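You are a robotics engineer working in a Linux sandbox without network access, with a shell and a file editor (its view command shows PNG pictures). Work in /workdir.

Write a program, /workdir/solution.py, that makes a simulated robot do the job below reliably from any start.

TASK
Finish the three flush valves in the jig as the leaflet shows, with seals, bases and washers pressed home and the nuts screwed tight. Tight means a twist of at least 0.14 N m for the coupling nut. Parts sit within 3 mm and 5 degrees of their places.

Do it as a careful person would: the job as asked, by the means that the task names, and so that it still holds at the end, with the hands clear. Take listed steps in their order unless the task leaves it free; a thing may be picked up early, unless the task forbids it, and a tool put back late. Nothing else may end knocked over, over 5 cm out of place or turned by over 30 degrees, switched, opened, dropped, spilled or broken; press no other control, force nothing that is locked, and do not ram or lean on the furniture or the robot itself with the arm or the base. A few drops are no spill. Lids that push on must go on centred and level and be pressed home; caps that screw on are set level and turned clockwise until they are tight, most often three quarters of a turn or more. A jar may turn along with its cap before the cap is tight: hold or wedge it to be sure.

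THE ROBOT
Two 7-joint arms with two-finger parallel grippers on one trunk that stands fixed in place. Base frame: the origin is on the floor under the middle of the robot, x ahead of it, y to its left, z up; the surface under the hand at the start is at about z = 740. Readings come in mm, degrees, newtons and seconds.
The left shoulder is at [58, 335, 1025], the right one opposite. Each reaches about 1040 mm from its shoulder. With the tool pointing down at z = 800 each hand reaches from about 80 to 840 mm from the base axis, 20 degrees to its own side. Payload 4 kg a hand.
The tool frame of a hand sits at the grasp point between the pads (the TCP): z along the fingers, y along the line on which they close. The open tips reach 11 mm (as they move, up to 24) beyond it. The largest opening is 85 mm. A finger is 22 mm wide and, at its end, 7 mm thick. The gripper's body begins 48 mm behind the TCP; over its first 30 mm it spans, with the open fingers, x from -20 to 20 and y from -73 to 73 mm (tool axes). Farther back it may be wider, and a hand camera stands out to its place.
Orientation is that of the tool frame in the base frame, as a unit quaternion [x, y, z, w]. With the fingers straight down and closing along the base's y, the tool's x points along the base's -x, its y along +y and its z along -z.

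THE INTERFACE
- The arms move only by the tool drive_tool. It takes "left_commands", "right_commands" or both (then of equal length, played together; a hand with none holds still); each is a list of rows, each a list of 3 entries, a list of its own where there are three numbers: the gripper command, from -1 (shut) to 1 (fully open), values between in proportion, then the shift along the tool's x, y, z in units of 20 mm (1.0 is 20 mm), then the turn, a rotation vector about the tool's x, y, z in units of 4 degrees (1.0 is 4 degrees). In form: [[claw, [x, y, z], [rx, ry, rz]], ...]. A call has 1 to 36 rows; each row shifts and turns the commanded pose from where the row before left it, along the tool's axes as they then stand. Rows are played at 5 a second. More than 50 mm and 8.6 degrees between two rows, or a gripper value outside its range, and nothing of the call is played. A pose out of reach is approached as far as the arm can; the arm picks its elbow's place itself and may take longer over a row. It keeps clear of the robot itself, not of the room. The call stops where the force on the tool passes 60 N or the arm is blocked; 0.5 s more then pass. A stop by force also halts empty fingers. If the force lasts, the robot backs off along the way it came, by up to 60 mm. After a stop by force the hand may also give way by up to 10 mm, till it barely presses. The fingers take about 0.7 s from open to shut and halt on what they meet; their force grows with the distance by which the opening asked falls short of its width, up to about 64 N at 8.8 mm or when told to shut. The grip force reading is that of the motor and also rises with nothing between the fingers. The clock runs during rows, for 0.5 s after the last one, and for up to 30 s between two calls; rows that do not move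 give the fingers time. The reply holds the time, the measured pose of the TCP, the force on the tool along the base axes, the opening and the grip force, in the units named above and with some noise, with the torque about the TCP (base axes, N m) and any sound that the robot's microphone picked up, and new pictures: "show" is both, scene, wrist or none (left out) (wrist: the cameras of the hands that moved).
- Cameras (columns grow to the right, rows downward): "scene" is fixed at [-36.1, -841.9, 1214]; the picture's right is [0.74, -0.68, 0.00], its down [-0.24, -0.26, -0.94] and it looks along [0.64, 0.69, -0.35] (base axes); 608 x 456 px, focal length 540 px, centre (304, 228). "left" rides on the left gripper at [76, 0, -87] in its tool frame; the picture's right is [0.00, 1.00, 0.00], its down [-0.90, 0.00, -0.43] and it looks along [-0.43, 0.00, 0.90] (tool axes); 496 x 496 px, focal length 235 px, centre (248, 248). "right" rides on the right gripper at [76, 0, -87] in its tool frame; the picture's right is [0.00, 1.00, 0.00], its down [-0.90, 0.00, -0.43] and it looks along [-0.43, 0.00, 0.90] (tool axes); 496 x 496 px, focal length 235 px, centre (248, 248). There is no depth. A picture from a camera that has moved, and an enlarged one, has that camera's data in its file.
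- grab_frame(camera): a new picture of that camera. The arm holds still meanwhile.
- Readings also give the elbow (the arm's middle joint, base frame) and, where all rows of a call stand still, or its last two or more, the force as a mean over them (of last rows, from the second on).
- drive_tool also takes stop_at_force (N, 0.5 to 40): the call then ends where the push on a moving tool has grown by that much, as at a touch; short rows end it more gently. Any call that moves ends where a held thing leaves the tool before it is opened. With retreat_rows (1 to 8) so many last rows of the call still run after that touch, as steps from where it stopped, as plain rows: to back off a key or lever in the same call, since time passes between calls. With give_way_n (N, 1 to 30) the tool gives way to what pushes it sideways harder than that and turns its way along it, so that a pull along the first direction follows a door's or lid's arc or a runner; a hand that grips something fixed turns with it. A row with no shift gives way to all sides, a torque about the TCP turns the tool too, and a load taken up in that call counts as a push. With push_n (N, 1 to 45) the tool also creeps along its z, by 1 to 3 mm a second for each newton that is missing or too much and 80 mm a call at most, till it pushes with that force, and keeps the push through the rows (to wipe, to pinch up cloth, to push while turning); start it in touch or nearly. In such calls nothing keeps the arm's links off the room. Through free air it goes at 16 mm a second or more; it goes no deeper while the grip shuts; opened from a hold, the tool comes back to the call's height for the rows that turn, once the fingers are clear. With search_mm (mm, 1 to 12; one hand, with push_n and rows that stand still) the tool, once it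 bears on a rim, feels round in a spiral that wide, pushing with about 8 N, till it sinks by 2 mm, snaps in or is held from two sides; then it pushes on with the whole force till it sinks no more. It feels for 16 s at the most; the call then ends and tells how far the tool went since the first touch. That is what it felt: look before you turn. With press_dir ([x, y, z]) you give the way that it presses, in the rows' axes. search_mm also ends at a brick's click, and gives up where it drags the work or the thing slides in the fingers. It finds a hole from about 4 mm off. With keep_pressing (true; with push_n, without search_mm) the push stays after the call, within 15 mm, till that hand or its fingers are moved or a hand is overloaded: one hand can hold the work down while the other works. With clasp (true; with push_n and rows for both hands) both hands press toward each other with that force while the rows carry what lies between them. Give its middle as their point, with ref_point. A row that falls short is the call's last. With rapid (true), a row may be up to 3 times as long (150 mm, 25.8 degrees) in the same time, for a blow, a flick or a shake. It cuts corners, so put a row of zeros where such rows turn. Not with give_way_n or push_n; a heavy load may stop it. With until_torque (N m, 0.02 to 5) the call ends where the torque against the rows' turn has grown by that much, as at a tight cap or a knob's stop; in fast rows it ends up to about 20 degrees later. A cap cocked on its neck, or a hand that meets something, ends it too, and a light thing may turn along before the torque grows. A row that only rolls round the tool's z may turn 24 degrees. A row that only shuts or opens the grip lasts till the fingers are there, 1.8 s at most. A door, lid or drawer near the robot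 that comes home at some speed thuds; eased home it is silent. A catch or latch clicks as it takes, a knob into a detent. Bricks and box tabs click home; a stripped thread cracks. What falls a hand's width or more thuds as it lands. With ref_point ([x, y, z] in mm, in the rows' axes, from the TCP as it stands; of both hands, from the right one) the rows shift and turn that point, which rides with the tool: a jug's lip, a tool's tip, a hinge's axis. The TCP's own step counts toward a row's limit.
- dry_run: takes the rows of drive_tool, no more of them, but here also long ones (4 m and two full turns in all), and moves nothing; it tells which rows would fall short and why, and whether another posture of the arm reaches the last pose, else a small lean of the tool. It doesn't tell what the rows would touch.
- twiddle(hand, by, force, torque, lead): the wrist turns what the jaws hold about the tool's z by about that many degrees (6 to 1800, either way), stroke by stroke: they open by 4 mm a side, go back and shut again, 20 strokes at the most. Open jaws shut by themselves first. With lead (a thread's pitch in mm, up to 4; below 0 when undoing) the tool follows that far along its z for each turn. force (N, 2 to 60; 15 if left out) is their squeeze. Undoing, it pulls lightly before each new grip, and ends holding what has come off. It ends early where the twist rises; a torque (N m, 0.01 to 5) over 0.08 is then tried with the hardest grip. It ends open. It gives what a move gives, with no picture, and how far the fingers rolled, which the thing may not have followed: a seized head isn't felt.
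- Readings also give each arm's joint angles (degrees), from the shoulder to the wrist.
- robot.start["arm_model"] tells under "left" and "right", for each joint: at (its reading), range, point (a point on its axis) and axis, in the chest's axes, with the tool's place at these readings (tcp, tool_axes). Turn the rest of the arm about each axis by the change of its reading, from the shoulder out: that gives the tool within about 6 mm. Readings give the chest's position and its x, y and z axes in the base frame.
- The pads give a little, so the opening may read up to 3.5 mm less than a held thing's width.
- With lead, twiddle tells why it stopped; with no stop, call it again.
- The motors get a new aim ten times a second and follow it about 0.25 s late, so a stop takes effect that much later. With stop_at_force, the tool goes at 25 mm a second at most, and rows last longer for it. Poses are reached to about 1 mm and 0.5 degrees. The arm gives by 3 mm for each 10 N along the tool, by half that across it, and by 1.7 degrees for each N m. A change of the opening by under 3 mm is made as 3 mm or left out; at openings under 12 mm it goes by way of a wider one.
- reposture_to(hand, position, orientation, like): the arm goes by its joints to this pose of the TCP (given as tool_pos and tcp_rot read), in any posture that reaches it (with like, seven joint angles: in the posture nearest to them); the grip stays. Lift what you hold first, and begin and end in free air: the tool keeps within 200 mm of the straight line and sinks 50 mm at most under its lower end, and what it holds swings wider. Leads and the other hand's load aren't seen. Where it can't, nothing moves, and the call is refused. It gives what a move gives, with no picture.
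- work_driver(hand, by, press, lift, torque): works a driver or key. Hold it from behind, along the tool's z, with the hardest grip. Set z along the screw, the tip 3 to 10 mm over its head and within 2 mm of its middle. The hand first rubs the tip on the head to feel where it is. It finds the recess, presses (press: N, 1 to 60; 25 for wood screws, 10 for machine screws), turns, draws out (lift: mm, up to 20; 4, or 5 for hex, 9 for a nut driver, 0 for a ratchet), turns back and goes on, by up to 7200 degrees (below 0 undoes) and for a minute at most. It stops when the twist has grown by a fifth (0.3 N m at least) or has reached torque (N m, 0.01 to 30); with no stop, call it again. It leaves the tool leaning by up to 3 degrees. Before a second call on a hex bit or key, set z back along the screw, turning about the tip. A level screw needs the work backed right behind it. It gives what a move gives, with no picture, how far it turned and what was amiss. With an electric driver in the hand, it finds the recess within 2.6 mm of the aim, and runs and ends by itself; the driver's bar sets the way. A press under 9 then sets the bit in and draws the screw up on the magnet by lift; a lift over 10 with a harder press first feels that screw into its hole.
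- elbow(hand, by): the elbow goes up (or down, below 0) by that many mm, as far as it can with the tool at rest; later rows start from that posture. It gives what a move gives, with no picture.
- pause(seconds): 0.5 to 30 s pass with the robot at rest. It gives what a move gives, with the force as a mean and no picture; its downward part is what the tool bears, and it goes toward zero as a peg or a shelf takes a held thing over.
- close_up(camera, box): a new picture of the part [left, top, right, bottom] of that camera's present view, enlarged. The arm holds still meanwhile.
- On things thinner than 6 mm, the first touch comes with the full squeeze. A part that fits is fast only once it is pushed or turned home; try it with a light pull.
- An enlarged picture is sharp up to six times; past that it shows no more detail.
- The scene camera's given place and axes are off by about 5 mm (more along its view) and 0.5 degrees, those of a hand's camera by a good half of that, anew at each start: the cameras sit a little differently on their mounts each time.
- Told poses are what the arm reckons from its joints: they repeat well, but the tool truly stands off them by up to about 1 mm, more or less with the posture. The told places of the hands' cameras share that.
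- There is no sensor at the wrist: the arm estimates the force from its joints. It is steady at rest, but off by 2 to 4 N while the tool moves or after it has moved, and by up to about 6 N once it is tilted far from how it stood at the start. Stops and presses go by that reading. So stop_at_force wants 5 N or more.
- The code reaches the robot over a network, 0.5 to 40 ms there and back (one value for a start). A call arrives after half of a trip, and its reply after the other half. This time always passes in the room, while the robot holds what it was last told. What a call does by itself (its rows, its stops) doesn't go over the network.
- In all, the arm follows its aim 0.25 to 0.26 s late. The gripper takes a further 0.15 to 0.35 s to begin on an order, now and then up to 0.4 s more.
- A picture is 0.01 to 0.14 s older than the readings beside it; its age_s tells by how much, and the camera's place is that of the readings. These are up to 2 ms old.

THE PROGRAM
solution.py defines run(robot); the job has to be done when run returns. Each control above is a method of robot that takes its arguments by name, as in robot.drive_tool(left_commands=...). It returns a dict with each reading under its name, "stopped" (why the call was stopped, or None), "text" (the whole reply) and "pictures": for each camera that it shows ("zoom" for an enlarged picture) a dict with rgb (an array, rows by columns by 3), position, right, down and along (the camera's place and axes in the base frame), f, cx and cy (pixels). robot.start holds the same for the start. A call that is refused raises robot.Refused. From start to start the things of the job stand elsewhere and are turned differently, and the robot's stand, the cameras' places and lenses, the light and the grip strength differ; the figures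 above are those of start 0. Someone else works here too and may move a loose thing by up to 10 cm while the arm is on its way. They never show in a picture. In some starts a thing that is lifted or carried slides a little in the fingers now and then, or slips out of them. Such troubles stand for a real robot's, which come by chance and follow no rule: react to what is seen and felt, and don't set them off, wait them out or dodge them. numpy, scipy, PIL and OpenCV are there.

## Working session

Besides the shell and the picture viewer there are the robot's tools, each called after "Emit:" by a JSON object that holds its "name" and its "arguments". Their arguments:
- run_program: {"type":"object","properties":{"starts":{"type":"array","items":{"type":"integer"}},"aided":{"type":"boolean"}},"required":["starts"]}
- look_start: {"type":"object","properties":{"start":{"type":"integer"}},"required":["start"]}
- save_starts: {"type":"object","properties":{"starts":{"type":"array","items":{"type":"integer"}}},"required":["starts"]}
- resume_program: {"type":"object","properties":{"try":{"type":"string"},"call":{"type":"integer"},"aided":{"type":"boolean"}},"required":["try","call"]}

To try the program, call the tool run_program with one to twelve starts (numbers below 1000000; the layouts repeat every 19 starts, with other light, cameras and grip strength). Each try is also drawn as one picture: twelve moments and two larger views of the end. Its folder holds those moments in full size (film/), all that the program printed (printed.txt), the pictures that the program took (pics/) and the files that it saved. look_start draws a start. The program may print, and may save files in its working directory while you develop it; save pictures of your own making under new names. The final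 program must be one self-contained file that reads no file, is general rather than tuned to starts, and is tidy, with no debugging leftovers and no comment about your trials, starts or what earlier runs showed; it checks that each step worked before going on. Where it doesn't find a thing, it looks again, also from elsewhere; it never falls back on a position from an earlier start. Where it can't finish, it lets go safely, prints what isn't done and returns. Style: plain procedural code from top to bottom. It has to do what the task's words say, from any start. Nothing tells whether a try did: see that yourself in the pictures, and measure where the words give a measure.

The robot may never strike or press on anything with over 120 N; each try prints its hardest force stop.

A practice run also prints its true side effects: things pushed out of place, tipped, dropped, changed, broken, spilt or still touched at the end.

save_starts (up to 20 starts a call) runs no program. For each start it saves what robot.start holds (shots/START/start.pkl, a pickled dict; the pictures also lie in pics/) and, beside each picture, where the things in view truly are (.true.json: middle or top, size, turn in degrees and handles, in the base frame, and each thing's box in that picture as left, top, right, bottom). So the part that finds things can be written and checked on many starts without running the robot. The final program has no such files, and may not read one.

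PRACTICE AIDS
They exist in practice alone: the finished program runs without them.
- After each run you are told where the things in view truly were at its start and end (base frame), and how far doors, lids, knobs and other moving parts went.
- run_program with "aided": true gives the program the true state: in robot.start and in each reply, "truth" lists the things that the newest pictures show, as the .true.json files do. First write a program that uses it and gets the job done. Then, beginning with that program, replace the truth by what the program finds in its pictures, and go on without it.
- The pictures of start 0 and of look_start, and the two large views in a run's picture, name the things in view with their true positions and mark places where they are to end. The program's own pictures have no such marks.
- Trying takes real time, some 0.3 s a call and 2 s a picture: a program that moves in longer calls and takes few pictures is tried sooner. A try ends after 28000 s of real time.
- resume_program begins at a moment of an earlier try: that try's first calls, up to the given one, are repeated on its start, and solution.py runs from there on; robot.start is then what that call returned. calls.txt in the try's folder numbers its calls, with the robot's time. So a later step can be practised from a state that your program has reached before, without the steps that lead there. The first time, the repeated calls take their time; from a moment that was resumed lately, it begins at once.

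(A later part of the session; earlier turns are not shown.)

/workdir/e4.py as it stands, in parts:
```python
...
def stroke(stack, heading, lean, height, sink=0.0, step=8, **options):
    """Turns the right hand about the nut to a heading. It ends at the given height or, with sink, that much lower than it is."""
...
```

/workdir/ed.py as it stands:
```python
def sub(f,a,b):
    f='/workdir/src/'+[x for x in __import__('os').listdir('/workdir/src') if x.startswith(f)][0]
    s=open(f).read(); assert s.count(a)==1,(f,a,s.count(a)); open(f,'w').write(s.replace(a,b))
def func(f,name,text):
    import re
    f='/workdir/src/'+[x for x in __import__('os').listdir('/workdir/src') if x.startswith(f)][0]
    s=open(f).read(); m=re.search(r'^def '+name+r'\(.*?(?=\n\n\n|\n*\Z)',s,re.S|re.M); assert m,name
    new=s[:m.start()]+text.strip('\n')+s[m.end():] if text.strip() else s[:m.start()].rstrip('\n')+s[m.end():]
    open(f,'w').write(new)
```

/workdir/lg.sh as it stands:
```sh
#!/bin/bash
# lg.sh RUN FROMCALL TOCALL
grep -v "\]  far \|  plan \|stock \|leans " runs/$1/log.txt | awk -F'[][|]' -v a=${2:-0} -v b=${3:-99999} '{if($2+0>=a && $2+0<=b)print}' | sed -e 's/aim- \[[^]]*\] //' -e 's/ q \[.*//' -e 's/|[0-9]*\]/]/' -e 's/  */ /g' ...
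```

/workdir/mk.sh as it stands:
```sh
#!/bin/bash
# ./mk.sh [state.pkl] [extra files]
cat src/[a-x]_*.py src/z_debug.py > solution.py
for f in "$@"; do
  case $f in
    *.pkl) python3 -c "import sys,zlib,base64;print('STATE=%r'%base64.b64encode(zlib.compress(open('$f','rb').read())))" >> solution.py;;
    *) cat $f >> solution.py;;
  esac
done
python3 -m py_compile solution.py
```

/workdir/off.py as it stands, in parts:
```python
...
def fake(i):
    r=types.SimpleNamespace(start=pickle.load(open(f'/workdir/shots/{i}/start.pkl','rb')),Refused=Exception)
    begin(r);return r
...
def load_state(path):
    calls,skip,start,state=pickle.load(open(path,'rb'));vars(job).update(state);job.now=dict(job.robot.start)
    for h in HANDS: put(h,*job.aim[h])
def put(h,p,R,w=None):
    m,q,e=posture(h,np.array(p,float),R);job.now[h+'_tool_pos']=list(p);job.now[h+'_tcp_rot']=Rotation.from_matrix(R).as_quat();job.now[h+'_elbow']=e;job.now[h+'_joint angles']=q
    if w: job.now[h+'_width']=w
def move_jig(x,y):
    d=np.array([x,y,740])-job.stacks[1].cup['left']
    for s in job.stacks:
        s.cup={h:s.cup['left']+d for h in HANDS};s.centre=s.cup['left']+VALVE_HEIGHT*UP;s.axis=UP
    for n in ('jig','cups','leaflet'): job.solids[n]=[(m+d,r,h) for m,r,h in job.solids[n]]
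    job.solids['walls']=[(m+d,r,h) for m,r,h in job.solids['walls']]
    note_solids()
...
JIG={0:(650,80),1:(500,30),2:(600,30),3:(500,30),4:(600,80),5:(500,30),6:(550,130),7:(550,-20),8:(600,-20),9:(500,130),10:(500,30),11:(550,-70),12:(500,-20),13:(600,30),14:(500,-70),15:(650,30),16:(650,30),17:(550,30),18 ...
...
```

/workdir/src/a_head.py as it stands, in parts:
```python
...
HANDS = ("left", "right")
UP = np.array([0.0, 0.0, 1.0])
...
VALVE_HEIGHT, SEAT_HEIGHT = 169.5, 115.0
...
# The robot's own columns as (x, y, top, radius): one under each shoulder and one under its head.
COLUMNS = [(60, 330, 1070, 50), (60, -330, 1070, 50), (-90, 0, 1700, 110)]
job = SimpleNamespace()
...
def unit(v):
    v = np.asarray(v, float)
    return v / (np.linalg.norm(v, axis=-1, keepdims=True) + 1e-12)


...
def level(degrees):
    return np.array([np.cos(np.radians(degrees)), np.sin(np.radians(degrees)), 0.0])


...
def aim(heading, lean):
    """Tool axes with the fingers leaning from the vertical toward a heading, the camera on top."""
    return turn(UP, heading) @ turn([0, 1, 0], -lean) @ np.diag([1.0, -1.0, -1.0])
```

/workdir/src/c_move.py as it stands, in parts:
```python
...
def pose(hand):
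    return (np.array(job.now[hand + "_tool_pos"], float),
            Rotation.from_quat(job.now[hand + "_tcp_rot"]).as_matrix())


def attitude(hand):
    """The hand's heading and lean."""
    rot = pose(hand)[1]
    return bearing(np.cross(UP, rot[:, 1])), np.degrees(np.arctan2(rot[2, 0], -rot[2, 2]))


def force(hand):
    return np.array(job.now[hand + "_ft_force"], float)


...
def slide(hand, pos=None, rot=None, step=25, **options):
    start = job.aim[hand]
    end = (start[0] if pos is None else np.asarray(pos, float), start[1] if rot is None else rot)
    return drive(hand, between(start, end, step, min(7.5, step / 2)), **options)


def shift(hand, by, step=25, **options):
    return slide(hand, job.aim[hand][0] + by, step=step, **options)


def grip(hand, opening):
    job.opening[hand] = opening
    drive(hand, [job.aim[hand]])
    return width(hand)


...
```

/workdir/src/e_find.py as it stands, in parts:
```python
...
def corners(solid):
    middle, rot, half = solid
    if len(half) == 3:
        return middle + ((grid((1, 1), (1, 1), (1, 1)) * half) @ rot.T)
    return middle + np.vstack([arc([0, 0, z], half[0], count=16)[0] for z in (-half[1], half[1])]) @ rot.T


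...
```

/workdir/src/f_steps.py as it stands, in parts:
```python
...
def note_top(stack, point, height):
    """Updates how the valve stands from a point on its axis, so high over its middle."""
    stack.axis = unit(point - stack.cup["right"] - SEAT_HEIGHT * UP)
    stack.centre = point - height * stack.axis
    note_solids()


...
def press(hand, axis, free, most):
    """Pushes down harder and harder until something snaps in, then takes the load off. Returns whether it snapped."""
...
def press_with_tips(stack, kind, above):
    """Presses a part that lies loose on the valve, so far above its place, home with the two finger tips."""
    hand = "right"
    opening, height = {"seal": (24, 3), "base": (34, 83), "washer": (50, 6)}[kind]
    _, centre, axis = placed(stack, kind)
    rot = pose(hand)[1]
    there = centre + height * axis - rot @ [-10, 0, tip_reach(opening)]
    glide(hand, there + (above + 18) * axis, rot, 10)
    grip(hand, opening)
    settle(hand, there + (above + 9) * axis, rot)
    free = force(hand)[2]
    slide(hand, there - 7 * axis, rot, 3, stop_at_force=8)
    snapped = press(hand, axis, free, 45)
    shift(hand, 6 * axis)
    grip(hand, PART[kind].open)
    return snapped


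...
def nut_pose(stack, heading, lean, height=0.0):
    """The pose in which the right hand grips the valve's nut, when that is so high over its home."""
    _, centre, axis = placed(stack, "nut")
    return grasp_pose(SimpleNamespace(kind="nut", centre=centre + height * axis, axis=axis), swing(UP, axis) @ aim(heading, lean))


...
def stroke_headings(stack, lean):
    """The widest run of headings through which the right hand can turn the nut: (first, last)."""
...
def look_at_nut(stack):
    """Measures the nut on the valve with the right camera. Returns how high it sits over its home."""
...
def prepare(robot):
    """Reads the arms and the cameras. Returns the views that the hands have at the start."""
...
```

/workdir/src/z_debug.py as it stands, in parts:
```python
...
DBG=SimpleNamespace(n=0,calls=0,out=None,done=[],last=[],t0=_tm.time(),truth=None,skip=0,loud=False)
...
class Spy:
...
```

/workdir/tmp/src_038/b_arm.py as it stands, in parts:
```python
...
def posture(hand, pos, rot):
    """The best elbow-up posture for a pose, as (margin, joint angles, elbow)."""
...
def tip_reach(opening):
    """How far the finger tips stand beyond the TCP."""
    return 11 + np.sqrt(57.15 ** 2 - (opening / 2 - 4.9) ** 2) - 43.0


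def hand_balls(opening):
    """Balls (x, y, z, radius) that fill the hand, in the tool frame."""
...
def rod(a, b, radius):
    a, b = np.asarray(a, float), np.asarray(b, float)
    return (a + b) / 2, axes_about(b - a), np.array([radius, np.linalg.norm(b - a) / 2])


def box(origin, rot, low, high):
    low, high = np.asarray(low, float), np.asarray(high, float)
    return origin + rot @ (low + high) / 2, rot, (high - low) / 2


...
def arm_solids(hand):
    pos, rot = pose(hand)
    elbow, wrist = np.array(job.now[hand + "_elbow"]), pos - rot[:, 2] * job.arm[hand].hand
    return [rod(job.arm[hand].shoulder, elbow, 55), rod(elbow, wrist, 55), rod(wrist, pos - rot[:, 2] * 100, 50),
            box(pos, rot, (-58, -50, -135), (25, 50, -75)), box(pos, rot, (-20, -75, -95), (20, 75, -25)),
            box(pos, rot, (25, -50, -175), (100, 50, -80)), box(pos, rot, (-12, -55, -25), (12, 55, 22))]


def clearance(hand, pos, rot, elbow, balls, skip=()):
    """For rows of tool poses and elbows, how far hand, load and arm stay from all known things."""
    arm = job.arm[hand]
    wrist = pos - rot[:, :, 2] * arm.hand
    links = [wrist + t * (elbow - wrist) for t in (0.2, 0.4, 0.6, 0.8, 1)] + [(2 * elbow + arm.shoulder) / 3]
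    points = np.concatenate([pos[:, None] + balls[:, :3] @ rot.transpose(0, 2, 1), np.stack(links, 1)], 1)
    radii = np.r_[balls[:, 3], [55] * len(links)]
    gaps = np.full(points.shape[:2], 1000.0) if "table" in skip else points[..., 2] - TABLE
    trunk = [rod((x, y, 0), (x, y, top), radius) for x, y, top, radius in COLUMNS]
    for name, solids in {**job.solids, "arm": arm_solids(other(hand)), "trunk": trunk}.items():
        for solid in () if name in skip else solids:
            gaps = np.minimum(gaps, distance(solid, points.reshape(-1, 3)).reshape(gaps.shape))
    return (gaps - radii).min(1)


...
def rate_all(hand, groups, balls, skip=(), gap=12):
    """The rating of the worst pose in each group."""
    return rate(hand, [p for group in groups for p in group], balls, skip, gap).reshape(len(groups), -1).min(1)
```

```bash
cd /workdir; grep -n "pop" runs/0[34]*/log.txt | cut -c1-200; ./lg.sh 038_start28 560 745 170 | grep -v "fit \|loop " | head -70
```

```text
runs/031_start1/log.txt:122:[645|1062]    >> drive_tool heard: pop F [-1.5, 1.2, 1.8] 
runs/038_start28/log.txt:460:[645|1161]    >> drive_tool heard: pop F [1.8, 1.7, 3.3] 
runs/038_start28/log.txt:473:[684|1256]    >> reposture_to heard: pop F  
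runs/042_start22/log.txt:489:[529|947]    >> reposture_to heard: pop F  
runs/043_start104/log.txt:516:[659|1169]    >> drive_tool heard: pop F [-0.2, 2.7, 5.5] 
[560] grip 78 r [494.6 23.4 1056.] hd 25 ln 24 F [1.8, -0.9, -0.6] w 78.00 ff 0.00
[563] straighten [0.3 -1.4 -0.] -0.50
[564] ===== fit_nut middle valve real 1546 cpu 98
[569] travel l [430.1 440.2 1100.1] hd -0 ln 18 F [-0.2, -0.7, 1.1] w 44.70 ff 0.00
[572] travel r [449.4 -126.2 948.6] hd 20 ln 30 F [1.5, -0.8, -0.2] w 78.00 ff 0.00
[575] travel r [537.8 -94.2 808.2] hd 20 ln 25 F [2.3, -1.1, -0.4] w 78.00 ff 0.10
[581] grip 0 r [537. -94.4 763.7] hd 20 ln 25 F [1.5, -0.4, 0.2] w 57.70 ff 60.80
[586] travel r [430. -440.3 1100.4] hd -0 ln 18 F [2.2, 0.7, -0.8] w 57.70 ff 60.10
[593] grip 61 l [411.6 74.4 810.5] hd 32 ln 49 F [-1.6, -1.0, 2.6] w 60.90 ff 0.10
[593] travel l [411.6 74.4 810.5] hd 32 ln 49 F [-1.6, -1.0, 2.6] w 60.90 ff 0.10
[596] grip 0 l [461.4 105.7 782.2] hd 32 ln 49 F [-1.4, -1.7, 3.1] w 4.90 ff 59.30
[600] travel r [452.7 85.8 1091.6] hd 45 ln 25 F [1.0, -1.9, -0.6] w 57.70 ff 60.40
[602] hold [0.5 -0.7 12.8] lean 22.6 roll -0.1
[608] >> drive_tool stopped in row 7 (right hand): touch F [1.0, 0.4, -0.5] 
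[608] lower 5.6 r [482.4 117.9 1062.6] hd 45 ln 27 F [1.0, 0.4, -0.5] w 57.70 ff 59.80
[608] strokes (np.int64(75), np.int64(-25))
[610] stroke 69.89 0.03 5.61 [480.5 123.3 1061.2] 4.90
[614] stroke 169.61 -0.15 5.06 [482.6 123.9 1060.] 4.90
[618] stroke 269.65 0.13 4.50 [481.8 123.3 1059.7] 4.90
[622] stroke 369.49 0.08 3.95 [481.4 123.9 1059.7] 4.90
[626] stroke 469.47 0.03 3.39 [482.3 123.7 1058.6] 4.90
[630] stroke 569.27 0.30 2.84 [481.4 123.8 1058.3] 4.90
[634] stroke 669.00 0.09 2.28 [482.8 123.1 1057.1] 4.90
[638] stroke 768.87 0.21 1.73 [482.8 124. 1057.1] 4.90
[642] stroke 868.63 0.10 1.17 [482.2 123.5 1058.6] 4.90
[645] >> drive_tool heard: pop F [1.8, 1.7, 3.3] 
[646] stroke 968.22 0.05 0.62 [480.9 124.3 1055.1] 4.90
[650] stroke 1068.21 -0.21 0.07 [481.5 123.5 1055.3] 4.90
[654] stroke 1168.25 -0.15 0 [482.8 123.7 1055.2] 4.90
[658] stroke 1268.13 0.04 0 [481.1 124. 1054.4] 4.90
[662] stroke 1368.18 0.04 0 [482.2 124.5 1057.4] 4.90
[666] stroke 1468.55 0.06 0 [481.4 124.6 1054.4] 4.90
[670] stroke 1568.54 0.01 0 [482.9 124.7 1056.3] 4.90
[674] stroke 1668.03 0.01 0 [481.1 124.4 1054.] 4.90
[678] stroke 1767.88 -0.04 0 [482.4 124.7 1057.] 4.90
[680] TROUBLE the nut on the middle valve does not get tight
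[681] grip 45 l [461.2 105.6 782.2] hd 32 ln 49 F [-1.7, -1.7, 0.9] w 44.70 ff 0.10
[683] ===== fit_nut middle valve real 2143 cpu 105
[684] >> reposture_to heard: pop F 
[687] travel r [429.7 -440. 1100.1] hd 0 ln 18 F [0.9, 0.2, -0.7] w 57.70 ff 59.50
[689] grip 61 l [414.4 76.8 807.] hd 32 ln 53 F [-1.5, -2.4, 2.2] w 60.90 ff 0.00
[689] travel l [414.4 76.8 807.] hd 32 ln 53 F [-1.5, -2.4, 2.2] w 60.90 ff 0.00
[692] grip 0 l [467. 108.2 780.3] hd 32 ln 53 F [-0.3, -2.5, 2.5] w 4.90 ff 58.10
[692] strokes (np.int64(75), np.int64(-25))
[696] travel r [478.7 118.8 1106.7] hd 25 ln 29 F [0.4, -0.7, -0.7] w 78.30 ff 0.10
[700] strokes (np.int64(75), np.int64(-25))
[702] stroke 50.17 -0.04 2.57 [494.6 132.7 1060.] 4.90
[706] stroke 150.53 0.06 2.01 [494.2 133.5 1058.4] 4.90
[710] stroke 250.68 -0.00 1.46 [495.2 134. 1060.4] 4.90
[714] stroke 350.72 -0.01 0.90 [494.3 134. 1057.4] 4.90
[718] stroke 451.30 0.01 0.34 [495.1 134.3 1056.9] 4.90
[722] stroke 551.30 0.02 0 [494.5 134. 1059.1] 4.90
[726] stroke 651.63 0.05 0 [494.3 133.7 1056.2] 4.90
[730] stroke 751.80 0.09 0 [494.4 134.2 1056.] 4.90
[734] stroke 852.31 0.02 0 [495.7 133.9 1056.4] 4.90
[737] >> drive_tool the right forearm leant on something, up to 13 N F [0.8, -0.4, -1.2] 
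[738] >> drive_tool the right forearm leant on something, up to 15 N F [0.9, 0.3, -0.5] 
[738] stroke 952.64 0.11 0 [495.9 133.5 1057.6] 4.90
[739] >> drive_tool the right forearm leant on something, up to 12 N F [0.0, -2.1, -1.8] 
[742] stroke 1053.42 0.03 0 [494.7 133.8 1057.2] 4.90
```

```bash
cd /workdir; sed -n 95,135p runs/031_start1/log.txt | cut -c1-170; ls runs/043_start104/film; ls runs/043_start104/pics | tail -5; ls runs/043_start104/o09[0-9]*
```

```text
[592|1000]    >> drive_tool stopped in row 3 (right hand): the torque grew by the amount asked F [-0.8, 0.3, 2.0] 
[593|1002] stroke 1146.15 -0.12 1058.40
[596|1005]    >> drive_tool stopped in row 3 (right hand): the torque grew by the amount asked F [-1.4, 1.5, 1.9] 
[597|1007] stroke 1151.15 -0.15 1059.00
[600|1009]    >> drive_tool stopped in row 3 (right hand): the torque grew by the amount asked F [-1.4, -0.4, 1.9] 
[601|1012] stroke 1156.30 0.03 1058.90
[604|1014]    >> drive_tool stopped in row 3 (right hand): the torque grew by the amount asked F [-0.1, 0.9, 1.0] 
[605|1016] stroke 1161.30 -0.23 1059.60
[608|1018]    >> drive_tool stopped in row 3 (right hand): the torque grew by the amount asked F [-0.4, 1.3, 2.7] 
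[609|1020] stroke 1166.30 -0.06 1060.20
[612|1023]    >> drive_tool stopped in row 3 (right hand): the torque grew by the amount asked F [-1.4, 0.3, 1.0] 
[613|1025] stroke 1171.30 -0.13 1060.10
[616|1027]    >> drive_tool stopped in row 3 (right hand): the torque grew by the amount asked F [-1.1, 1.1, 1.3] 
[617|1029] stroke 1176.30 -0.05 1060.50
[620|1032]    >> drive_tool stopped in row 3 (right hand): the torque grew by the amount asked F [-1.7, 0.7, 1.2] 
[621|1034] stroke 1181.30 0.01 1060.90
[624|1036]    >> drive_tool stopped in row 3 (right hand): the torque grew by the amount asked F [-1.8, -2.0, 1.9] 
[625|1038] stroke 1186.30 -0.10 1061.60
[628|1040]    >> drive_tool stopped in row 3 (right hand): the torque grew by the amount asked F [-1.3, -0.5, 2.2] 
[629|1043] stroke 1194.22 -0.13 1061.70
[632|1045]    >> drive_tool stopped in row 3 (right hand): the torque grew by the amount asked F [-0.9, 2.5, 2.9] 
[633|1047] stroke 1202.68 -0.11 1062.60
[636|1050]    >> drive_tool stopped in row 3 (right hand): the torque grew by the amount asked F [-1.0, 1.8, 2.6] 
[637|1052] stroke 1207.96 -0.23 1062.70
[640|1055]    >> drive_tool stopped in row 5 (right hand): the torque grew by the amount asked F [-1.1, 2.0, 2.6] 
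[641|1058] stroke 1229.71 0.07 1063.00
[644|1061]    >> drive_tool stopped in row 3 (right hand): the torque grew by the amount asked F [-0.4, 4.4, 6.1] 
[645|1062]    >> drive_tool heard: pop F [-1.5, 1.2, 1.8] 
[645|1065] stroke 1234.71 0.03 1066.40
[649|1073] stroke 1334.57 0.01 1059.70
[653|1083] stroke 1435.03 0.04 1057.90
[657|1092] stroke 1535.06 -0.12 1052.50
[661|1102] stroke 1635.29 -0.10 1055.90
[665|1113] stroke 1736.06 -0.09 1054.40
[669|1123] stroke 1836.48 0.05 1052.60
[673|1133] stroke 1937.00 0.02 1051.20
[675|1138] TROUBLE the nut on the right valve does not get tight
Traceback (most recent call last):
  File "solution.py", line 1615, in run
    try: _run(Spy(robot))
         ~~~~^^^^^^^^^^^^
00_0s.png
01_71s.png
02_160s.png
03_257s.png
04_495s.png
05_759s.png
06_1038s.png
07_1279s.png
08_1751s.png
09_2156s.png
10_2796s.png
11_2978s.png
803_zoom.png
899_zoom.json
899_zoom.png
994_zoom.json
994_zoom.png
runs/043_start104/o090_c636_nut.jpg
runs/043_start104/o091_c637_base.jpg
runs/043_start104/o092_c637_base.jpg
runs/043_start104/o093_c637_base.jpg
runs/043_start104/o094_c744_nut.jpg
runs/043_start104/o095_c744_nut.jpg
runs/043_start104/o096_c837_nut.jpg
runs/043_start104/o097_c837_nut.jpg
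runs/043_start104/o098_c930_nut.jpg
runs/043_start104/o099_c930_nut.jpg
```

View /workdir/runs/043_start104/film.png

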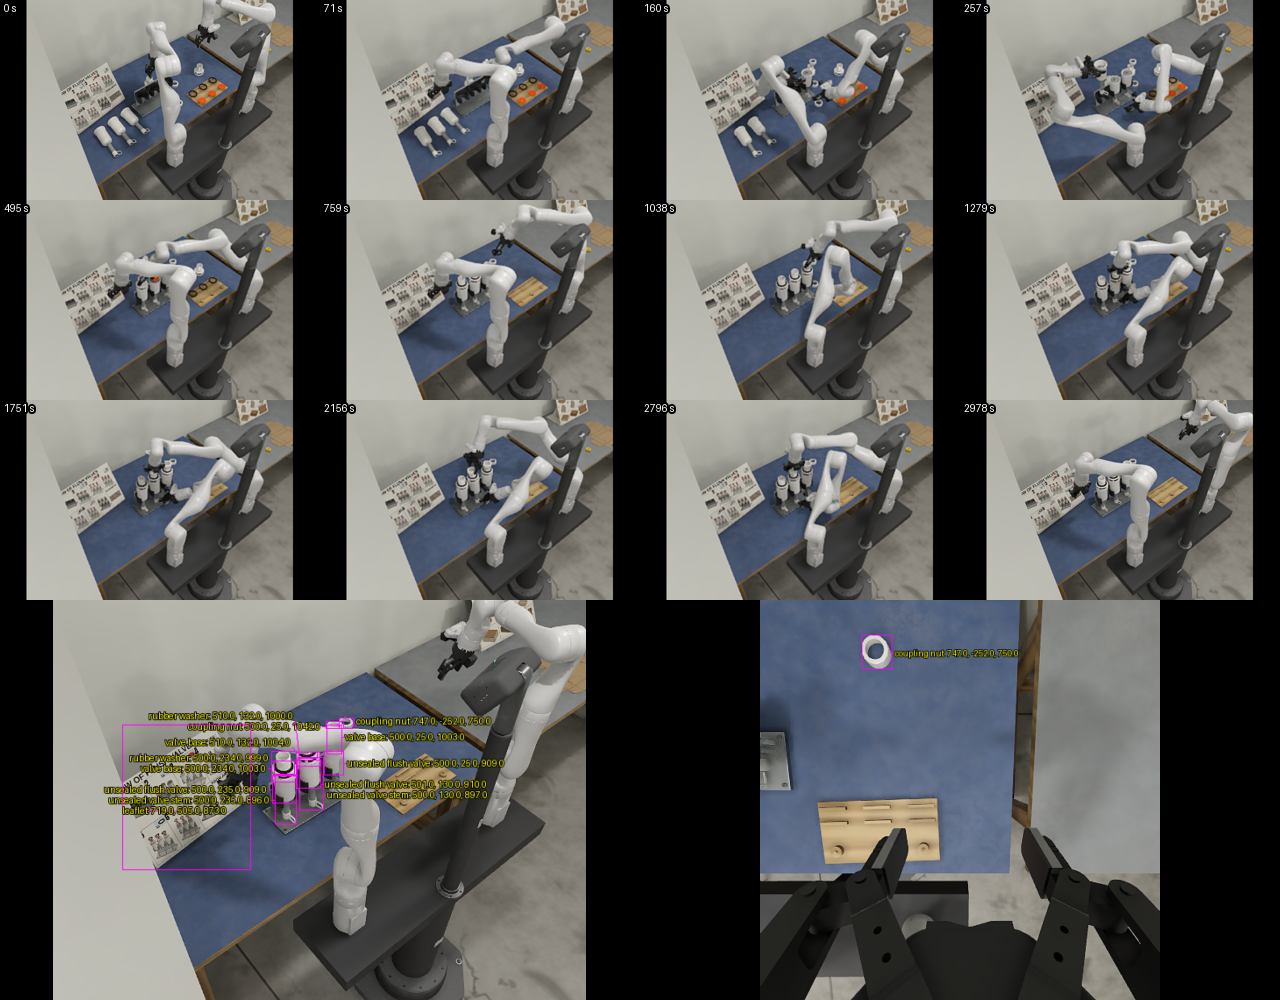

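```bash
cd /workdir; cp -r src tmp/src_043; cat > t2.py <<'E'
from ed import *
sub('b_','''    return [rod(job.arm[hand].shoulder, elbow, 55), rod(elbow, wrist, 55), rod(wrist, pos - rot[:, 2] * 100, 50),
''','''    return [rod(job.arm[hand].shoulder, elbow, 70), (elbow, rot, np.array([115.0])), rod(elbow, wrist, 55),
            rod(wrist, pos - rot[:, 2] * 100, 50),
''')
sub('b_','''    middle, rot, half = solid
    d = abs((points - middle) @ rot)
    if len(half) == 2:
''','''    """How far the points are from a ball, a rod or a box."""
    middle, rot, half = solid
    d = abs((points - middle) @ rot)
    if len(half) == 1:
        d = np.linalg.norm(d, axis=1, keepdims=True)
    elif len(half) == 2:
''')
E
python3 t2.py; cat > t1.py <<'E'
exec(open('off.py').read())
fake(9)
load_state('runs/043_start104/state_597.pkl')
class Stop(Exception): pass
def sd(a,b,c,d):
    t=np.linspace(0,1,101)[:,None];P=a+t*(b-a);Q=c+t*(d-c);D=np.linalg.norm(P[:,None]-Q[None],axis=2);return round(D.min())
for xy in sorted(set(JIG.values())):
    move_jig(*xy);out=[]
    for stack in job.stacks[:2]:
        put('right',[430,-440,1100],aim(0,18),58)
        hand='left'
        foot = stack.cup[hand] + 25 * UP + (stack.axis * [1, 1, 0]) * (25 - SEAT_HEIGHT)
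        options = [(off, lean) for off in (0, 8, 16, 24, 32) for lean in (57, 53, 61, 49)]
        groups = []
        for off, lean in options:
            rot, o = aim(job.front + 180 + off, lean), level(job.front + off)
            pos = foot + 26 * o - rot[:, 2] * tip_reach(4)
            groups.append([(pos + 25 * o - 45 * rot[:, 2], rot), (pos + 25 * o, rot), (pos, rot)])
        merits = rate_all(hand, groups, hand_balls(50), [stack.name], 4) - [0.3 * off + 0.3 * abs(lean - 57) for off, lean in options]
        k=merits.argmax();put('left',*groups[k][2],5)
        f,l=stroke_headings(stack,25)
        e=posture('right',*nut_pose(stack,l,25))[2]
        out.append((options[k],round(merits[k]),job.now['left_elbow'].round().tolist(),int(f),int(l),round(np.linalg.norm(e-job.now['left_elbow']))))
        if xy in((500,130),(550,130)) and stack is job.stacks[1]: print(merits.reshape(5,4).round())
    print(xy,*out)
E
python3 t1.py
```

```text
(500, -70) ((0, 53), -1, [242.0, 9.0, 1219.0], 75, -25, 403) ((0, 57), -4, [342.0, 68.0, 1187.0], 100, 0, 472)
(500, -20) ((0, 61), -1, [319.0, 33.0, 1162.0], 75, -25, 443) ((0, 49), -2, [399.0, 144.0, 1186.0], 115, 15, 541)
(500, 30) ((0, 57), -3, [341.0, 66.0, 1186.0], 100, 0, 474) ((0, 49), -8, [381.0, 152.0, 1226.0], 125, 45, 512)
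[[-124. -125. -124. -125.]
 [ -17.  -19.  -17. -127.]
 [-128. -128. -125. -125.]
 [-170. -149. -189. -125.]
 [-133. -121. -144.  -15.]]
(500, 130) ((0, 49), -7, [411.0, 170.0, 1188.0], 125, 45, 557) ((32, 49), -15, [136.0, 2.0, 1271.0], 110, 10, 215)
(550, -70) ((0, 57), 0, [264.0, 11.0, 1199.0], 75, -25, 395) ((0, 49), -109, [373.0, 123.0, 1210.0], 75, -25, 439)
(550, -20) ((16, 57), -5, [226.0, -14.0, 1191.0], 75, -25, 346) ((0, 53), -1, [385.0, 138.0, 1205.0], 90, -10, 451)
(550, 30) ((0, 49), -109, [371.0, 120.0, 1209.0], 75, -25, 441) ((0, 53), -4, [428.0, 194.0, 1172.0], 90, -10, 485)
[[-120. -120. -121. -121.]
 [ -14.  -15.  -15.  -15.]
 [ -19.  -17. -124.  -13.]
 [ -17.  -16.  -21.  -18.]
 [ -11.  -11.  -16.  -15.]]
(550, 130) ((0, 53), -3, [427.0, 191.0, 1172.0], 90, -10, 486) ((32, 57), -11, [164.0, -15.0, 1234.0], 105, 5, 192)
(600, -20) ((0, 49), -109, [274.0, 46.0, 1244.0], 75, -25, 348) ((0, 57), 0, [402.0, 151.0, 1187.0], 75, -25, 410)
(600, 30) ((0, 49), -109, [322.0, 94.0, 1249.0], 75, -25, 360) ((0, 53), -1, [415.0, 201.0, 1207.0], 75, -25, 395)
(600, 80) ((0, 57), 0, [401.0, 148.0, 1186.0], 75, -25, 412) ((8, 53), -4, [443.0, 237.0, 1171.0], 80, -20, 417)
(650, 30) ((0, 57), 0, [373.0, 112.0, 1198.0], 75, -25, 377) ((0, 57), 0, [428.0, 213.0, 1188.0], 75, -25, 383)
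(650, 80) ((0, 57), 0, [415.0, 172.0, 1181.0], 75, -25, 403) ((0, 53), -2, [433.0, 267.0, 1207.0], 80, -10, 420)
```

```bash
cd /workdir; cat > t2.py <<'E'
from ed import *
sub('b_','''    return [rod(job.arm[hand].shoulder, elbow, 70), (elbow, rot, np.array([115.0])), rod(elbow, wrist, 55),
''','''    return [rod(job.arm[hand].shoulder, elbow, 55), (elbow, rot, np.array([85.0])), rod(elbow, wrist, 55),
''')
sub('b_','''radii = np.r_[balls[:, 3], [55] * len(links)]''','''radii = np.r_[balls[:, 3], 55, 55, 60, 78, 85, 55]''')
sub('a_','(-90, 0, 1700, 110)','(-90, 0, 1700, 85)')
E
python3 t2.py; sed -i 's/^    move_jig(\*xy);out=\[\]/    move_jig(*xy);out=[];job.solids={k:v for k,v in job.solids.items() if k in("jig","cups","leaflet","walls") or k.endswith(" valve")}/' t1.py; python3 t1.py
```

```text
(500, -70) ((0, 53), -1, [242.0, 9.0, 1219.0], 75, -25, 403) ((0, 57), -4, [342.0, 68.0, 1187.0], 75, -25, 424)
(500, -20) ((0, 61), -1, [319.0, 33.0, 1162.0], 75, -25, 443) ((0, 49), -2, [399.0, 144.0, 1186.0], 75, -25, 464)
(500, 30) ((0, 57), -3, [341.0, 66.0, 1186.0], 75, -25, 426) ((0, 49), -8, [381.0, 152.0, 1226.0], 105, 5, 468)
[[-124. -125. -124. -125.]
 [ -17.  -19.  -17. -137.]
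 [-128. -128. -125. -125.]
 [-180. -159. -199. -135.]
 [-143. -131. -154.  -16.]]
(500, 130) ((0, 49), -7, [411.0, 170.0, 1188.0], 90, -10, 484) ((32, 49), -16, [136.0, 2.0, 1271.0], 100, 0, 196)
(550, -70) ((0, 57), 0, [264.0, 11.0, 1199.0], 75, -25, 395) ((0, 57), 0, [367.0, 95.0, 1184.0], 75, -25, 427)
(550, -20) ((0, 57), 0, [349.0, 67.0, 1173.0], 75, -25, 444) ((0, 53), -1, [385.0, 138.0, 1205.0], 75, -25, 417)
(550, 30) ((0, 57), 0, [366.0, 93.0, 1183.0], 75, -25, 429) ((0, 53), -4, [428.0, 194.0, 1172.0], 75, -25, 448)
[[-120. -120. -121. -121.]
 [ -14.  -15.  -15.  -15.]
 [ -19.  -17. -124.  -13.]
 [ -17.  -16.  -21.  -18.]
 [ -11.  -11.  -16.  -15.]]
(550, 130) ((0, 53), -3, [427.0, 191.0, 1172.0], 75, -25, 450) ((32, 57), -11, [164.0, -15.0, 1234.0], 100, 0, 182)
(600, -20) ((0, 57), 0, [338.0, 67.0, 1192.0], 75, -25, 402) ((0, 57), 0, [402.0, 151.0, 1187.0], 75, -25, 410)
(600, 30) ((0, 57), 0, [385.0, 117.0, 1178.0], 75, -25, 426) ((0, 53), -1, [415.0, 201.0, 1207.0], 75, -25, 395)
(600, 80) ((0, 57), 0, [401.0, 148.0, 1186.0], 75, -25, 412) ((8, 53), -4, [443.0, 237.0, 1171.0], 75, -25, 400)
(650, 30) ((0, 57), 0, [373.0, 112.0, 1198.0], 75, -25, 377) ((0, 57), 0, [428.0, 213.0, 1188.0], 75, -25, 383)
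(650, 80) ((0, 57), 0, [415.0, 172.0, 1181.0], 75, -25, 403) ((0, 53), -2, [433.0, 267.0, 1207.0], 80, -10, 420)
```

```bash
cd /workdir; sed -i 's/\[0.3 \* off + 0.3/[0.6 * off + 0.3/' t1.py src/f_steps.py; cat >> t1.py <<'E'
move_jig(500,130);stack=job.stacks[1]
foot = stack.cup[hand] + 25 * UP
for off in (0,4,8,12,16):
  for lean in (57,53,49,61):
    rot, o = aim(job.front + 180 + off, lean), level(job.front + off)
    pos = foot + 26 * o - rot[:, 2] * tip_reach(4)
    r=[posture('left',*p) for p in [(pos + 25 * o - 45 * rot[:, 2], rot), (pos + 25 * o, rot), (pos, rot)]]
    print(off,lean,[round(x[0]) for x in r],r[0][1].round(),r[2][1].round(),r[2][2].round())
E
python3 t1.py | grep -v "^(6\|^(500, -\|^(550, -"
```

```text
(500, 30) ((0, 57), -3, [341.0, 66.0, 1186.0], 75, -25, 426) ((0, 49), -8, [381.0, 152.0, 1226.0], 105, 5, 468)
[[-124. -125. -124. -125.]
 [ -19.  -21.  -20. -139.]
 [-133. -133. -130. -130.]
 [-187. -167. -206. -143.]
 [-152. -140. -163.  -25.]]
(500, 130) ((0, 49), -7, [411.0, 170.0, 1188.0], 90, -10, 484) ((8, 57), -19, [230.0, 26.0, 1254.0], 125, 30, 263)
(550, 30) ((0, 57), 0, [366.0, 93.0, 1183.0], 75, -25, 429) ((0, 53), -4, [428.0, 194.0, 1172.0], 75, -25, 448)
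[[-120. -120. -121. -121.]
 [ -16.  -17.  -17.  -17.]
 [ -24.  -21. -129.  -18.]
 [ -25.  -23.  -28.  -25.]
 [ -20.  -20.  -25.  -25.]]
(550, 130) ((0, 53), -3, [427.0, 191.0, 1172.0], 75, -25, 450) ((8, 57), -16, [182.0, -5.0, 1241.0], 105, 10, 199)
0 57 [-4, 0, 3] [ 62.  57. -12. 149. 117.  76. 159.] [ 49.  60. -11. 142. 129.  78. 167.] [ 302.   62. 1235.]
0 53 [-3, 1, 3] [ 58.  52. -13. 148. 119.  70. 165.] [ 46.  56. -12. 142. 130.  71. 172.] [ 303.   88. 1263.]
0 49 [-2, 1, 4] [ 53.  46. -14. 147. 120.  64. 172.] [ 52.  50.   0. 141. 135.  57. 169.] [ 260.   80. 1293.]
0 61 [-3, 1, 3] [ 66.  63. -11. 148. 115.  81. 154.] [ 51.  65. -10. 142. 127.  84. 163.] [ 298.   38. 1205.]
4 57 [1, 4, 6] [ 64.  55. -12. 144. 111.  72. 164.] [ 51.  59. -11. 139. 122.  74. 169.] [ 288.   57. 1243.]
4 53 [1, 4, 6] [ 60.  50. -13. 144. 112.  67. 169.] [ 57.  54.  -0. 139. 126.  60. 167.] [ 246.   50. 1273.]
4 49 [2, 5, 7] [ 66.  44.  -0. 143. 116.  52. 171.] [ 64.  51.  13. 138. 132.  46. 163.] [ 203.   43. 1291.]
4 61 [1, 4, 6] [ 68.  60. -11. 144. 109.  77. 159.] [ 54.  63. -11. 139. 121.  80. 165.] [ 283.   34. 1216.]
8 57 [5, 7, 9] [ 65.  54. -12. 140. 104.  69. 169.] [ 61.  57.  -0. 136. 117.  62. 166.] [ 230.   26. 1254.]
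8 53 [5, 7, 9] [ 71.  48.  -0. 140. 107.  55. 170.] [ 68.  54.  12. 136. 122.  48. 164.] [ 188.   20. 1272.]
8 49 [6, 8, 9] [ 88.  47.  28. 139. 116.  31. 165.] [  23.   62.  -46.  135.  114.   87. -166.] [ 401.  190. 1225.]
8 61 [6, 8, 10] [ 68.  58. -11. 139. 103.  73. 164.] [ 64.  61.  -0. 135. 116.  67. 163.] [ 224.    6. 1229.]
12 57 [7, 12, 13] [ 93.  55.  24. 135.  99.  38. 168.] [ 80.  59.  23. 132. 115.  41. 161.] [ 124.  -21. 1240.]
12 53 [4, 12, 12] [ 91.  51.  26. 135. 101.  34. 171.] [ 78.  56.  24. 132. 117.  36. 163.] [ 132.   -5. 1261.]
12 49 [6, 10, 12] [  25.   70.  -67.  135.  100.  108. -169.] [  19.   67.  -56.  132.  111.   96. -163.] [ 426.  206. 1188.]
12 61 [6, 12, 13] [ 68.  57. -12. 134.  97.  72. 169.] [ 81.  63.  21. 132. 112.  46. 159.] [ 116.  -35. 1217.]
16 57 [-3, 5, 6] [ 65.  52. -12. 130.  92.  67. 178.] [ 81.  59.  23. 128. 104.  39. 169.] [ 119.  -20. 1243.]
16 53 [-2, 6, 7] [  53.   51.  -26.  131.   93.   73. -177.] [  24.   70.  -54.  129.  109.  101. -168.] [ 421.  175. 1171.]
16 49 [2, 10, 11] [  49.   48.  -28.  131.   93.   69. -173.] [  21.   67.  -56.  129.  107.   96. -164.] [ 423.  198. 1189.]
16 61 [1, 7, 8] [ 68.  56. -12. 129.  91.  71. 174.] [ 82.  62.  22. 128. 102.  43. 167.] [ 111.  -33. 1221.]
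```

```bash
cd /workdir; cat x_once.py; cat x3.py; cat > x4.py <<'E'
def tell(tag):
    r=job.robot.grab_frame(camera='scene');t=r.get('truth') or []
    r=job.robot.grab_frame(camera='right');t=t+(r.get('truth') or [])
    seen=set()
    for x in t:
        if 'centre' in x and abs(x['centre'][1]-130)<40 and abs(x['centre'][0]-500)<40 and x['name'] not in seen:
            seen.add(x['name']);print(tag,x['name'],x['centre'],x.get('tilt'),x.get('yaw'))
    print(tag,'hand',pose('right')[0],attitude('right'),force('right'),force('left'))
def run(robot):
    DBG.out=open('log.txt','w');prepare(Spy(robot))
    job.aim={h:pose(h) for h in HANDS};job.opening={'left':0,'right':0}
    stack=job.stacks[1];stack.parts.append('nut');note_top(stack,np.array([494.8,126.8,962.9])+83*unit([-0.038,-0.017,1]),51.5+83)
    print(robot.start['text'][-200:])
    tell('after pop')
    free=force('right')[2]
    shift('right',15*UP,5);tell('lifted')
    stroke(stack,45,25,18);tell('turned back')
    free=force('right')[2]
    slide('right',*nut_pose(stack,45,25,-6),3,stop_at_force=7);tell('lowered')
    print('press',press('right',stack.axis,free,45));tell('pressed')
E
./mk.sh runs/043_start104/state_597.pkl x4.py
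```

```text
def _attempt(step,*a):
    job.tries=0;step(*a);return True
_line_up=line_up
DROPPED={}
def line_up(stack,kind,headings):
    rng=np.random.default_rng(int(abs(job.robot.start['right_tool_pos'][0]*10+job.stacks[0].cup['left'][1]*100))+len(kind))
    DROPPED[kind]=DROPPED.get(kind,0)+1
    if kind in('seal','washer') and DROPPED[kind]==2:
        p,R=pose('right');to=p+unit((stack.centre-p)*[1,1,0])*rng.uniform(20,170)+UP*rng.uniform(0,90)+np.r_[rng.normal(0,30,2),0]
        try: travel('right',to,R)
        except Trouble: pass
        o=job.opening['right'];log('FORCED DROP',kind,held_place('right')[1]);grip('right',85);grip('right',o)
    return _line_up(stack,kind,headings)
```

Emit:
{"name": "resume_program", "arguments": {"try": "043_start104", "call": 659, "aided": true}}

```text
start 104: the program ran to its end; ended at 1189 s after 19 calls; force stops 0; side effects: vj valve2 stem is still touched; vj nut2 is still touched; picture: runs/044_start104/film.png
truly, at the start (base frame, mm): unsealed flush valve middle [449.0, 585.0, 776.0], turned -91.0 degrees; unsealed flush valve middle [461.0, 474.0, 776.0], turned -88.0 degrees; unsealed flush valve middle [473.0, 363.0, 776.0], turned -85.0 degrees; orange seal middle [287.0, -132.0, 761.0], turned -88.0 degrees; valve base middle [656.0, 59.0, 782.0], turned -107.0 degrees; rubber washer middle [377.0, -128.0, 759.0], turned -88.0 degrees; coupling nut middle [379.0, 10.0, 750.0], turned -27.0 degrees; orange seal middle [291.0, -240.0, 761.0], turned -88.0 degrees; valve base middle [661.0, -149.0, 782.0], turned 125.0 degrees; rubber washer middle [381.0, -236.0, 759.0], turned -88.0 degrees; coupling nut middle [544.0, -94.0, 750.0], turned -63.0 degrees; orange seal middle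 [295.0, -347.0, 761.0], turned -88.0 degrees; valve base middle [523.0, -331.0, 782.0], turned -22.0 degrees; rubber washer middle [384.0, -344.0, 759.0], turned -88.0 degrees; coupling nut middle [747.0, -252.0, 750.0], turned 6.0 degrees; unsealed valve stem middle [461.0, 362.0, 775.0], slid to -0.0 (shut 0.0, open -32.0)
truly, at the end (base frame, mm): unsealed flush valve middle [500.0, 235.0, 909.0], turned -178.0 degrees; unsealed flush valve middle [498.0, 130.0, 910.0], turned -148.0 degrees; unsealed flush valve middle [500.0, 25.0, 909.0], turned -180.0 degrees; orange seal middle [500.0, 234.0, 987.0], turned -2.0 degrees; valve base middle [500.0, 234.0, 1003.0], turned -121.0 degrees; rubber washer middle [500.0, 234.0, 999.0], turned 27.0 degrees; coupling nut middle [500.0, 25.0, 1042.0], turned -31.0 degrees; orange seal middle [497.0, 129.0, 987.0], turned 179.0 degrees; valve base middle [498.0, 130.0, 1007.0], turned -133.0 degrees; rubber washer middle [497.0, 130.0, 1003.0], turned 126.0 degrees; coupling nut middle [499.0, 132.0, 1050.0], turned -78.0 degrees; valve base middle [500.0, 25.0, 1003.0], turned -54.0 degrees; rubber washer middle [500.0, 25.0, 999.0], turned -179.0 degrees; coupling nut middle [747.0, -252.0, 750.0], turned 6.0 degrees; unsealed valve stem middle [498.0, 130.0, 897.0], slid to -0.4 (shut 0.0, open -32.0); unsealed valve stem middle [500.0, 25.0, 896.0], slid to -0.4 (shut 0.0, open -32.0)
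truly, parts that move: unsealed valve stem slides from 0 (shut) to -32 (open) mm: -0 at the start, -32 to 0.4 on the way, -0.4 at the end
 about the tool's z of: [0.0, -280.0]
chest position: [-0.1, -0.1, 1024.7]
chest axes: [[1.0, 0.0, 0.0001], [0.0, 1.0, 0.0], [-0.0001, 0.0, 1.0]]
heard: pop
after pop unsealed flush valve [497.0, 130.0, 910.0] 2 -148.0
after pop orange seal [495.0, 129.0, 987.0] 2 179.0
after pop valve base [495.0, 127.0, 1004.0] 4 157.0
after pop rubber washer [495.0, 127.0, 1000.0] 4 56.0
after pop coupling nut [493.0, 125.0, 1048.0] 4 -147.0
after pop unsealed valve stem [498.0, 130.0, 897.0] None None
after pop hand [ 486.3  127.1 1060. ] (np.float64(-24.881522755909874), np.float64(28.399093818640328)) [-0.2  2.7  5.5] [2.9 0.  3.4]
lifted unsealed flush valve [496.0, 130.0, 910.0] 2 -148.0
lifted orange seal [494.0, 129.0, 987.0] 2 179.0
lifted valve base [494.0, 127.0, 1016.0] 4 157.0
lifted rubber washer [495.0, 127.0, 1012.0] 4 56.0
lifted coupling nut [493.0, 125.0, 1059.0] 4 -147.0
lifted unsealed valve stem [497.0, 130.0, 897.0] None None
lifted hand [ 486.4  127.1 1071.5] (np.float64(-24.901695661650194), np.float64(28.17819128860957)) [-0.9  2.4 -1. ] [ 1.1 -1.   3.9]
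turned back unsealed flush valve [496.0, 130.0, 910.0] 2 -148.0
turned back orange seal [494.0, 129.0, 987.0] 2 179.0
turned back valve base [491.0, 128.0, 1020.0] 0 -133.0
turned back rubber washer [491.0, 128.0, 1016.0] 0 126.0
turned back coupling nut [491.0, 128.0, 1064.0] 0 -77.0
turned back unsealed valve stem [497.0, 130.0, 897.0] None None
turned back hand [ 486.5  122.  1076.2] (np.float64(44.97427458058302), np.float64(27.74645268419292)) [ 0.1  2.  -1.3] [ 0.7 -1.2  3. ]
lowered unsealed flush valve [497.0, 130.0, 910.0] 2 -148.0
lowered orange seal [494.0, 129.0, 987.0] 2 179.0
lowered valve base [492.0, 127.0, 1009.0] 0 -134.0
lowered rubber washer [492.0, 127.0, 1005.0] 0 125.0
lowered coupling nut [492.0, 128.0, 1053.0] 0 -78.0
lowered unsealed valve stem [497.0, 130.0, 897.0] None None
lowered hand [ 487.4  122.1 1065.1] (np.float64(44.82162125248585), np.float64(27.673892095615813)) [-0.4  1.2  0.9] [ 1.1 -0.8  3.1]
press False
pressed unsealed flush valve [498.0, 130.0, 910.0] 1 -148.0
pressed orange seal [497.0, 129.0, 987.0] 1 179.0
pressed valve base [498.0, 130.0, 1007.0] 3 -133.0
pressed rubber washer [497.0, 130.0, 1003.0] 3 126.0
pressed coupling nut [499.0, 132.0, 1050.0] 3 -78.0
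pressed unsealed valve stem [498.0, 130.0, 897.0] None None
pressed hand [ 493.9  125.6 1061.4] (np.float64(44.50213380930584), np.float64(31.56487659615424)) [-0.2  2.2  0.9] [ 0.9 -1.2  3.1]
```

```bash
cd /workdir; cat > t2.py <<'E'
from ed import *
sub('f_','''"washer": (50, 6)}[kind]''','''"washer": (50, 6), "nut": (42, 20)}[kind]''')
E
python3 t2.py; python3 - <<'E'
s=open('/workdir/x4.py').read()
s=s[:s.index("    free=force('right')[2]\n    shift")]
s+='''    grip('right',78);tell('let go')
    h=look_at_nut(stack);print('height',h,stack.centre,stack.axis*57)
    shift('right',35*UP,10)
    print('press',press_with_tips(stack,'nut',h));tell('pressed')
'''
open('/workdir/x4.py','w').write(s)
E
./mk.sh runs/043_start104/state_597.pkl x4.py
```

```text
(no output)
```

Emit:
{"name": "resume_program", "arguments": {"try": "043_start104", "call": 659, "aided": true}}

```text
start 104: the program ran to its end; ended at 1204 s after 28 calls; force stops 0; side effects: vj valve2 stem is still touched; picture: runs/045_start104/film.png
truly, at the start (base frame, mm): unsealed flush valve middle [449.0, 585.0, 776.0], turned -91.0 degrees; unsealed flush valve middle [461.0, 474.0, 776.0], turned -88.0 degrees; unsealed flush valve middle [473.0, 363.0, 776.0], turned -85.0 degrees; orange seal middle [287.0, -132.0, 761.0], turned -88.0 degrees; valve base middle [656.0, 59.0, 782.0], turned -107.0 degrees; rubber washer middle [377.0, -128.0, 759.0], turned -88.0 degrees; coupling nut middle [379.0, 10.0, 750.0], turned -27.0 degrees; orange seal middle [291.0, -240.0, 761.0], turned -88.0 degrees; valve base middle [661.0, -149.0, 782.0], turned 125.0 degrees; rubber washer middle [381.0, -236.0, 759.0], turned -88.0 degrees; coupling nut middle [544.0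, -94.0, 750.0], turned -63.0 degrees; orange seal middle [295.0, -347.0, 761.0], turned -88.0 degrees; valve base middle [523.0, -331.0, 782.0], turned -22.0 degrees; rubber washer middle [384.0, -344.0, 759.0], turned -88.0 degrees; coupling nut middle [747.0, -252.0, 750.0], turned 6.0 degrees; unsealed valve stem middle [461.0, 362.0, 775.0], slid to -0.0 (shut 0.0, open -32.0)
truly, at the end (base frame, mm): unsealed flush valve middle [500.0, 235.0, 909.0], turned -178.0 degrees; unsealed flush valve middle [498.0, 130.0, 910.0], turned -148.0 degrees; unsealed flush valve middle [500.0, 25.0, 909.0], turned -180.0 degrees; valve base middle [500.0, 234.0, 1003.0], turned -121.0 degrees; rubber washer middle [500.0, 234.0, 999.0], turned 27.0 degrees; coupling nut middle [500.0, 25.0, 1042.0], turned -31.0 degrees; orange seal middle [496.0, 129.0, 987.0], turned 179.0 degrees; valve base middle [496.0, 128.0, 1003.0], turned 158.0 degrees; rubber washer middle [496.0, 128.0, 999.0], turned 57.0 degrees; coupling nut middle [494.0, 128.0, 1047.0], turned -143.0 degrees; orange seal middle [500.0, 25.0, 987.0], turned 158.0 degrees; valve base middle [500.0, 25.0, 1003.0], turned -54.0 degrees; rubber washer middle [500.0, 25.0, 999.0], turned -179.0 degrees; coupling nut middle [747.0, -252.0, 750.0], turned 6.0 degrees; unsealed valve stem middle [498.0, 130.0, 897.0], slid to -0.3 (shut 0.0, open -32.0); unsealed valve stem middle [500.0, 25.0, 896.0], slid to -0.4 (shut 0.0, open -32.0)
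truly, parts that move: unsealed valve stem slides from 0 (shut) to -32 (open) mm: -0 at the start, -0.7 to -0 on the way, -0.4 at the end
.0, -95.2, 1347.1]
right joints allow a turn about the tool's z of: [0.0, -280.0]
chest position: [-0.1, -0.1, 1024.7]
chest axes: [[1.0, 0.0, 0.0001], [0.0, 1.0, 0.0], [-0.0001, 0.0, 1.0]]
heard: pop
after pop unsealed flush valve [497.0, 130.0, 910.0] 2 -148.0
after pop orange seal [495.0, 129.0, 987.0] 2 179.0
after pop valve base [495.0, 127.0, 1004.0] 4 157.0
after pop rubber washer [495.0, 127.0, 1000.0] 4 56.0
after pop coupling nut [493.0, 125.0, 1048.0] 4 -147.0
after pop unsealed valve stem [498.0, 130.0, 897.0] None None
after pop hand [ 486.3  127.1 1060. ] (np.float64(-24.881522755909874), np.float64(28.399093818640328)) [-0.2  2.7  5.5] [2.9 0.  3.4]
let go unsealed flush valve [497.0, 130.0, 910.0] 2 -148.0
let go orange seal [494.0, 129.0, 987.0] 2 179.0
let go valve base [493.0, 128.0, 1005.0] 2 157.0
let go rubber washer [494.0, 128.0, 1001.0] 2 56.0
let go coupling nut [492.0, 128.0, 1048.0] 2 -147.0
let go unsealed valve stem [497.0, 130.0, 897.0] None None
let go hand [ 486.   127.4 1060.9] (np.float64(-25.025559889183437), np.float64(28.30540388770066)) [ 0.6  2.1 -0.5] [ 1.7 -0.5  3.4]
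height 2.8884136571267156 [498.9 127.8 911.5] [-2.5 -0.6 56.9]
press True
pressed unsealed flush valve [498.0, 130.0, 910.0] 2 -148.0
pressed orange seal [496.0, 129.0, 987.0] 2 179.0
pressed valve base [496.0, 128.0, 1003.0] 2 158.0
pressed rubber washer [496.0, 128.0, 999.0] 2 57.0
pressed coupling nut [494.0, 128.0, 1047.0] 2 -143.0
pressed unsealed valve stem [498.0, 130.0, 897.0] None None
pressed hand [ 493.6  123.9 1070.3] (np.float64(-25.505551105159945), np.float64(29.272877592908046)) [-0.4  1.9 -0.6] [ 2.3 -0.9  2.8]
```

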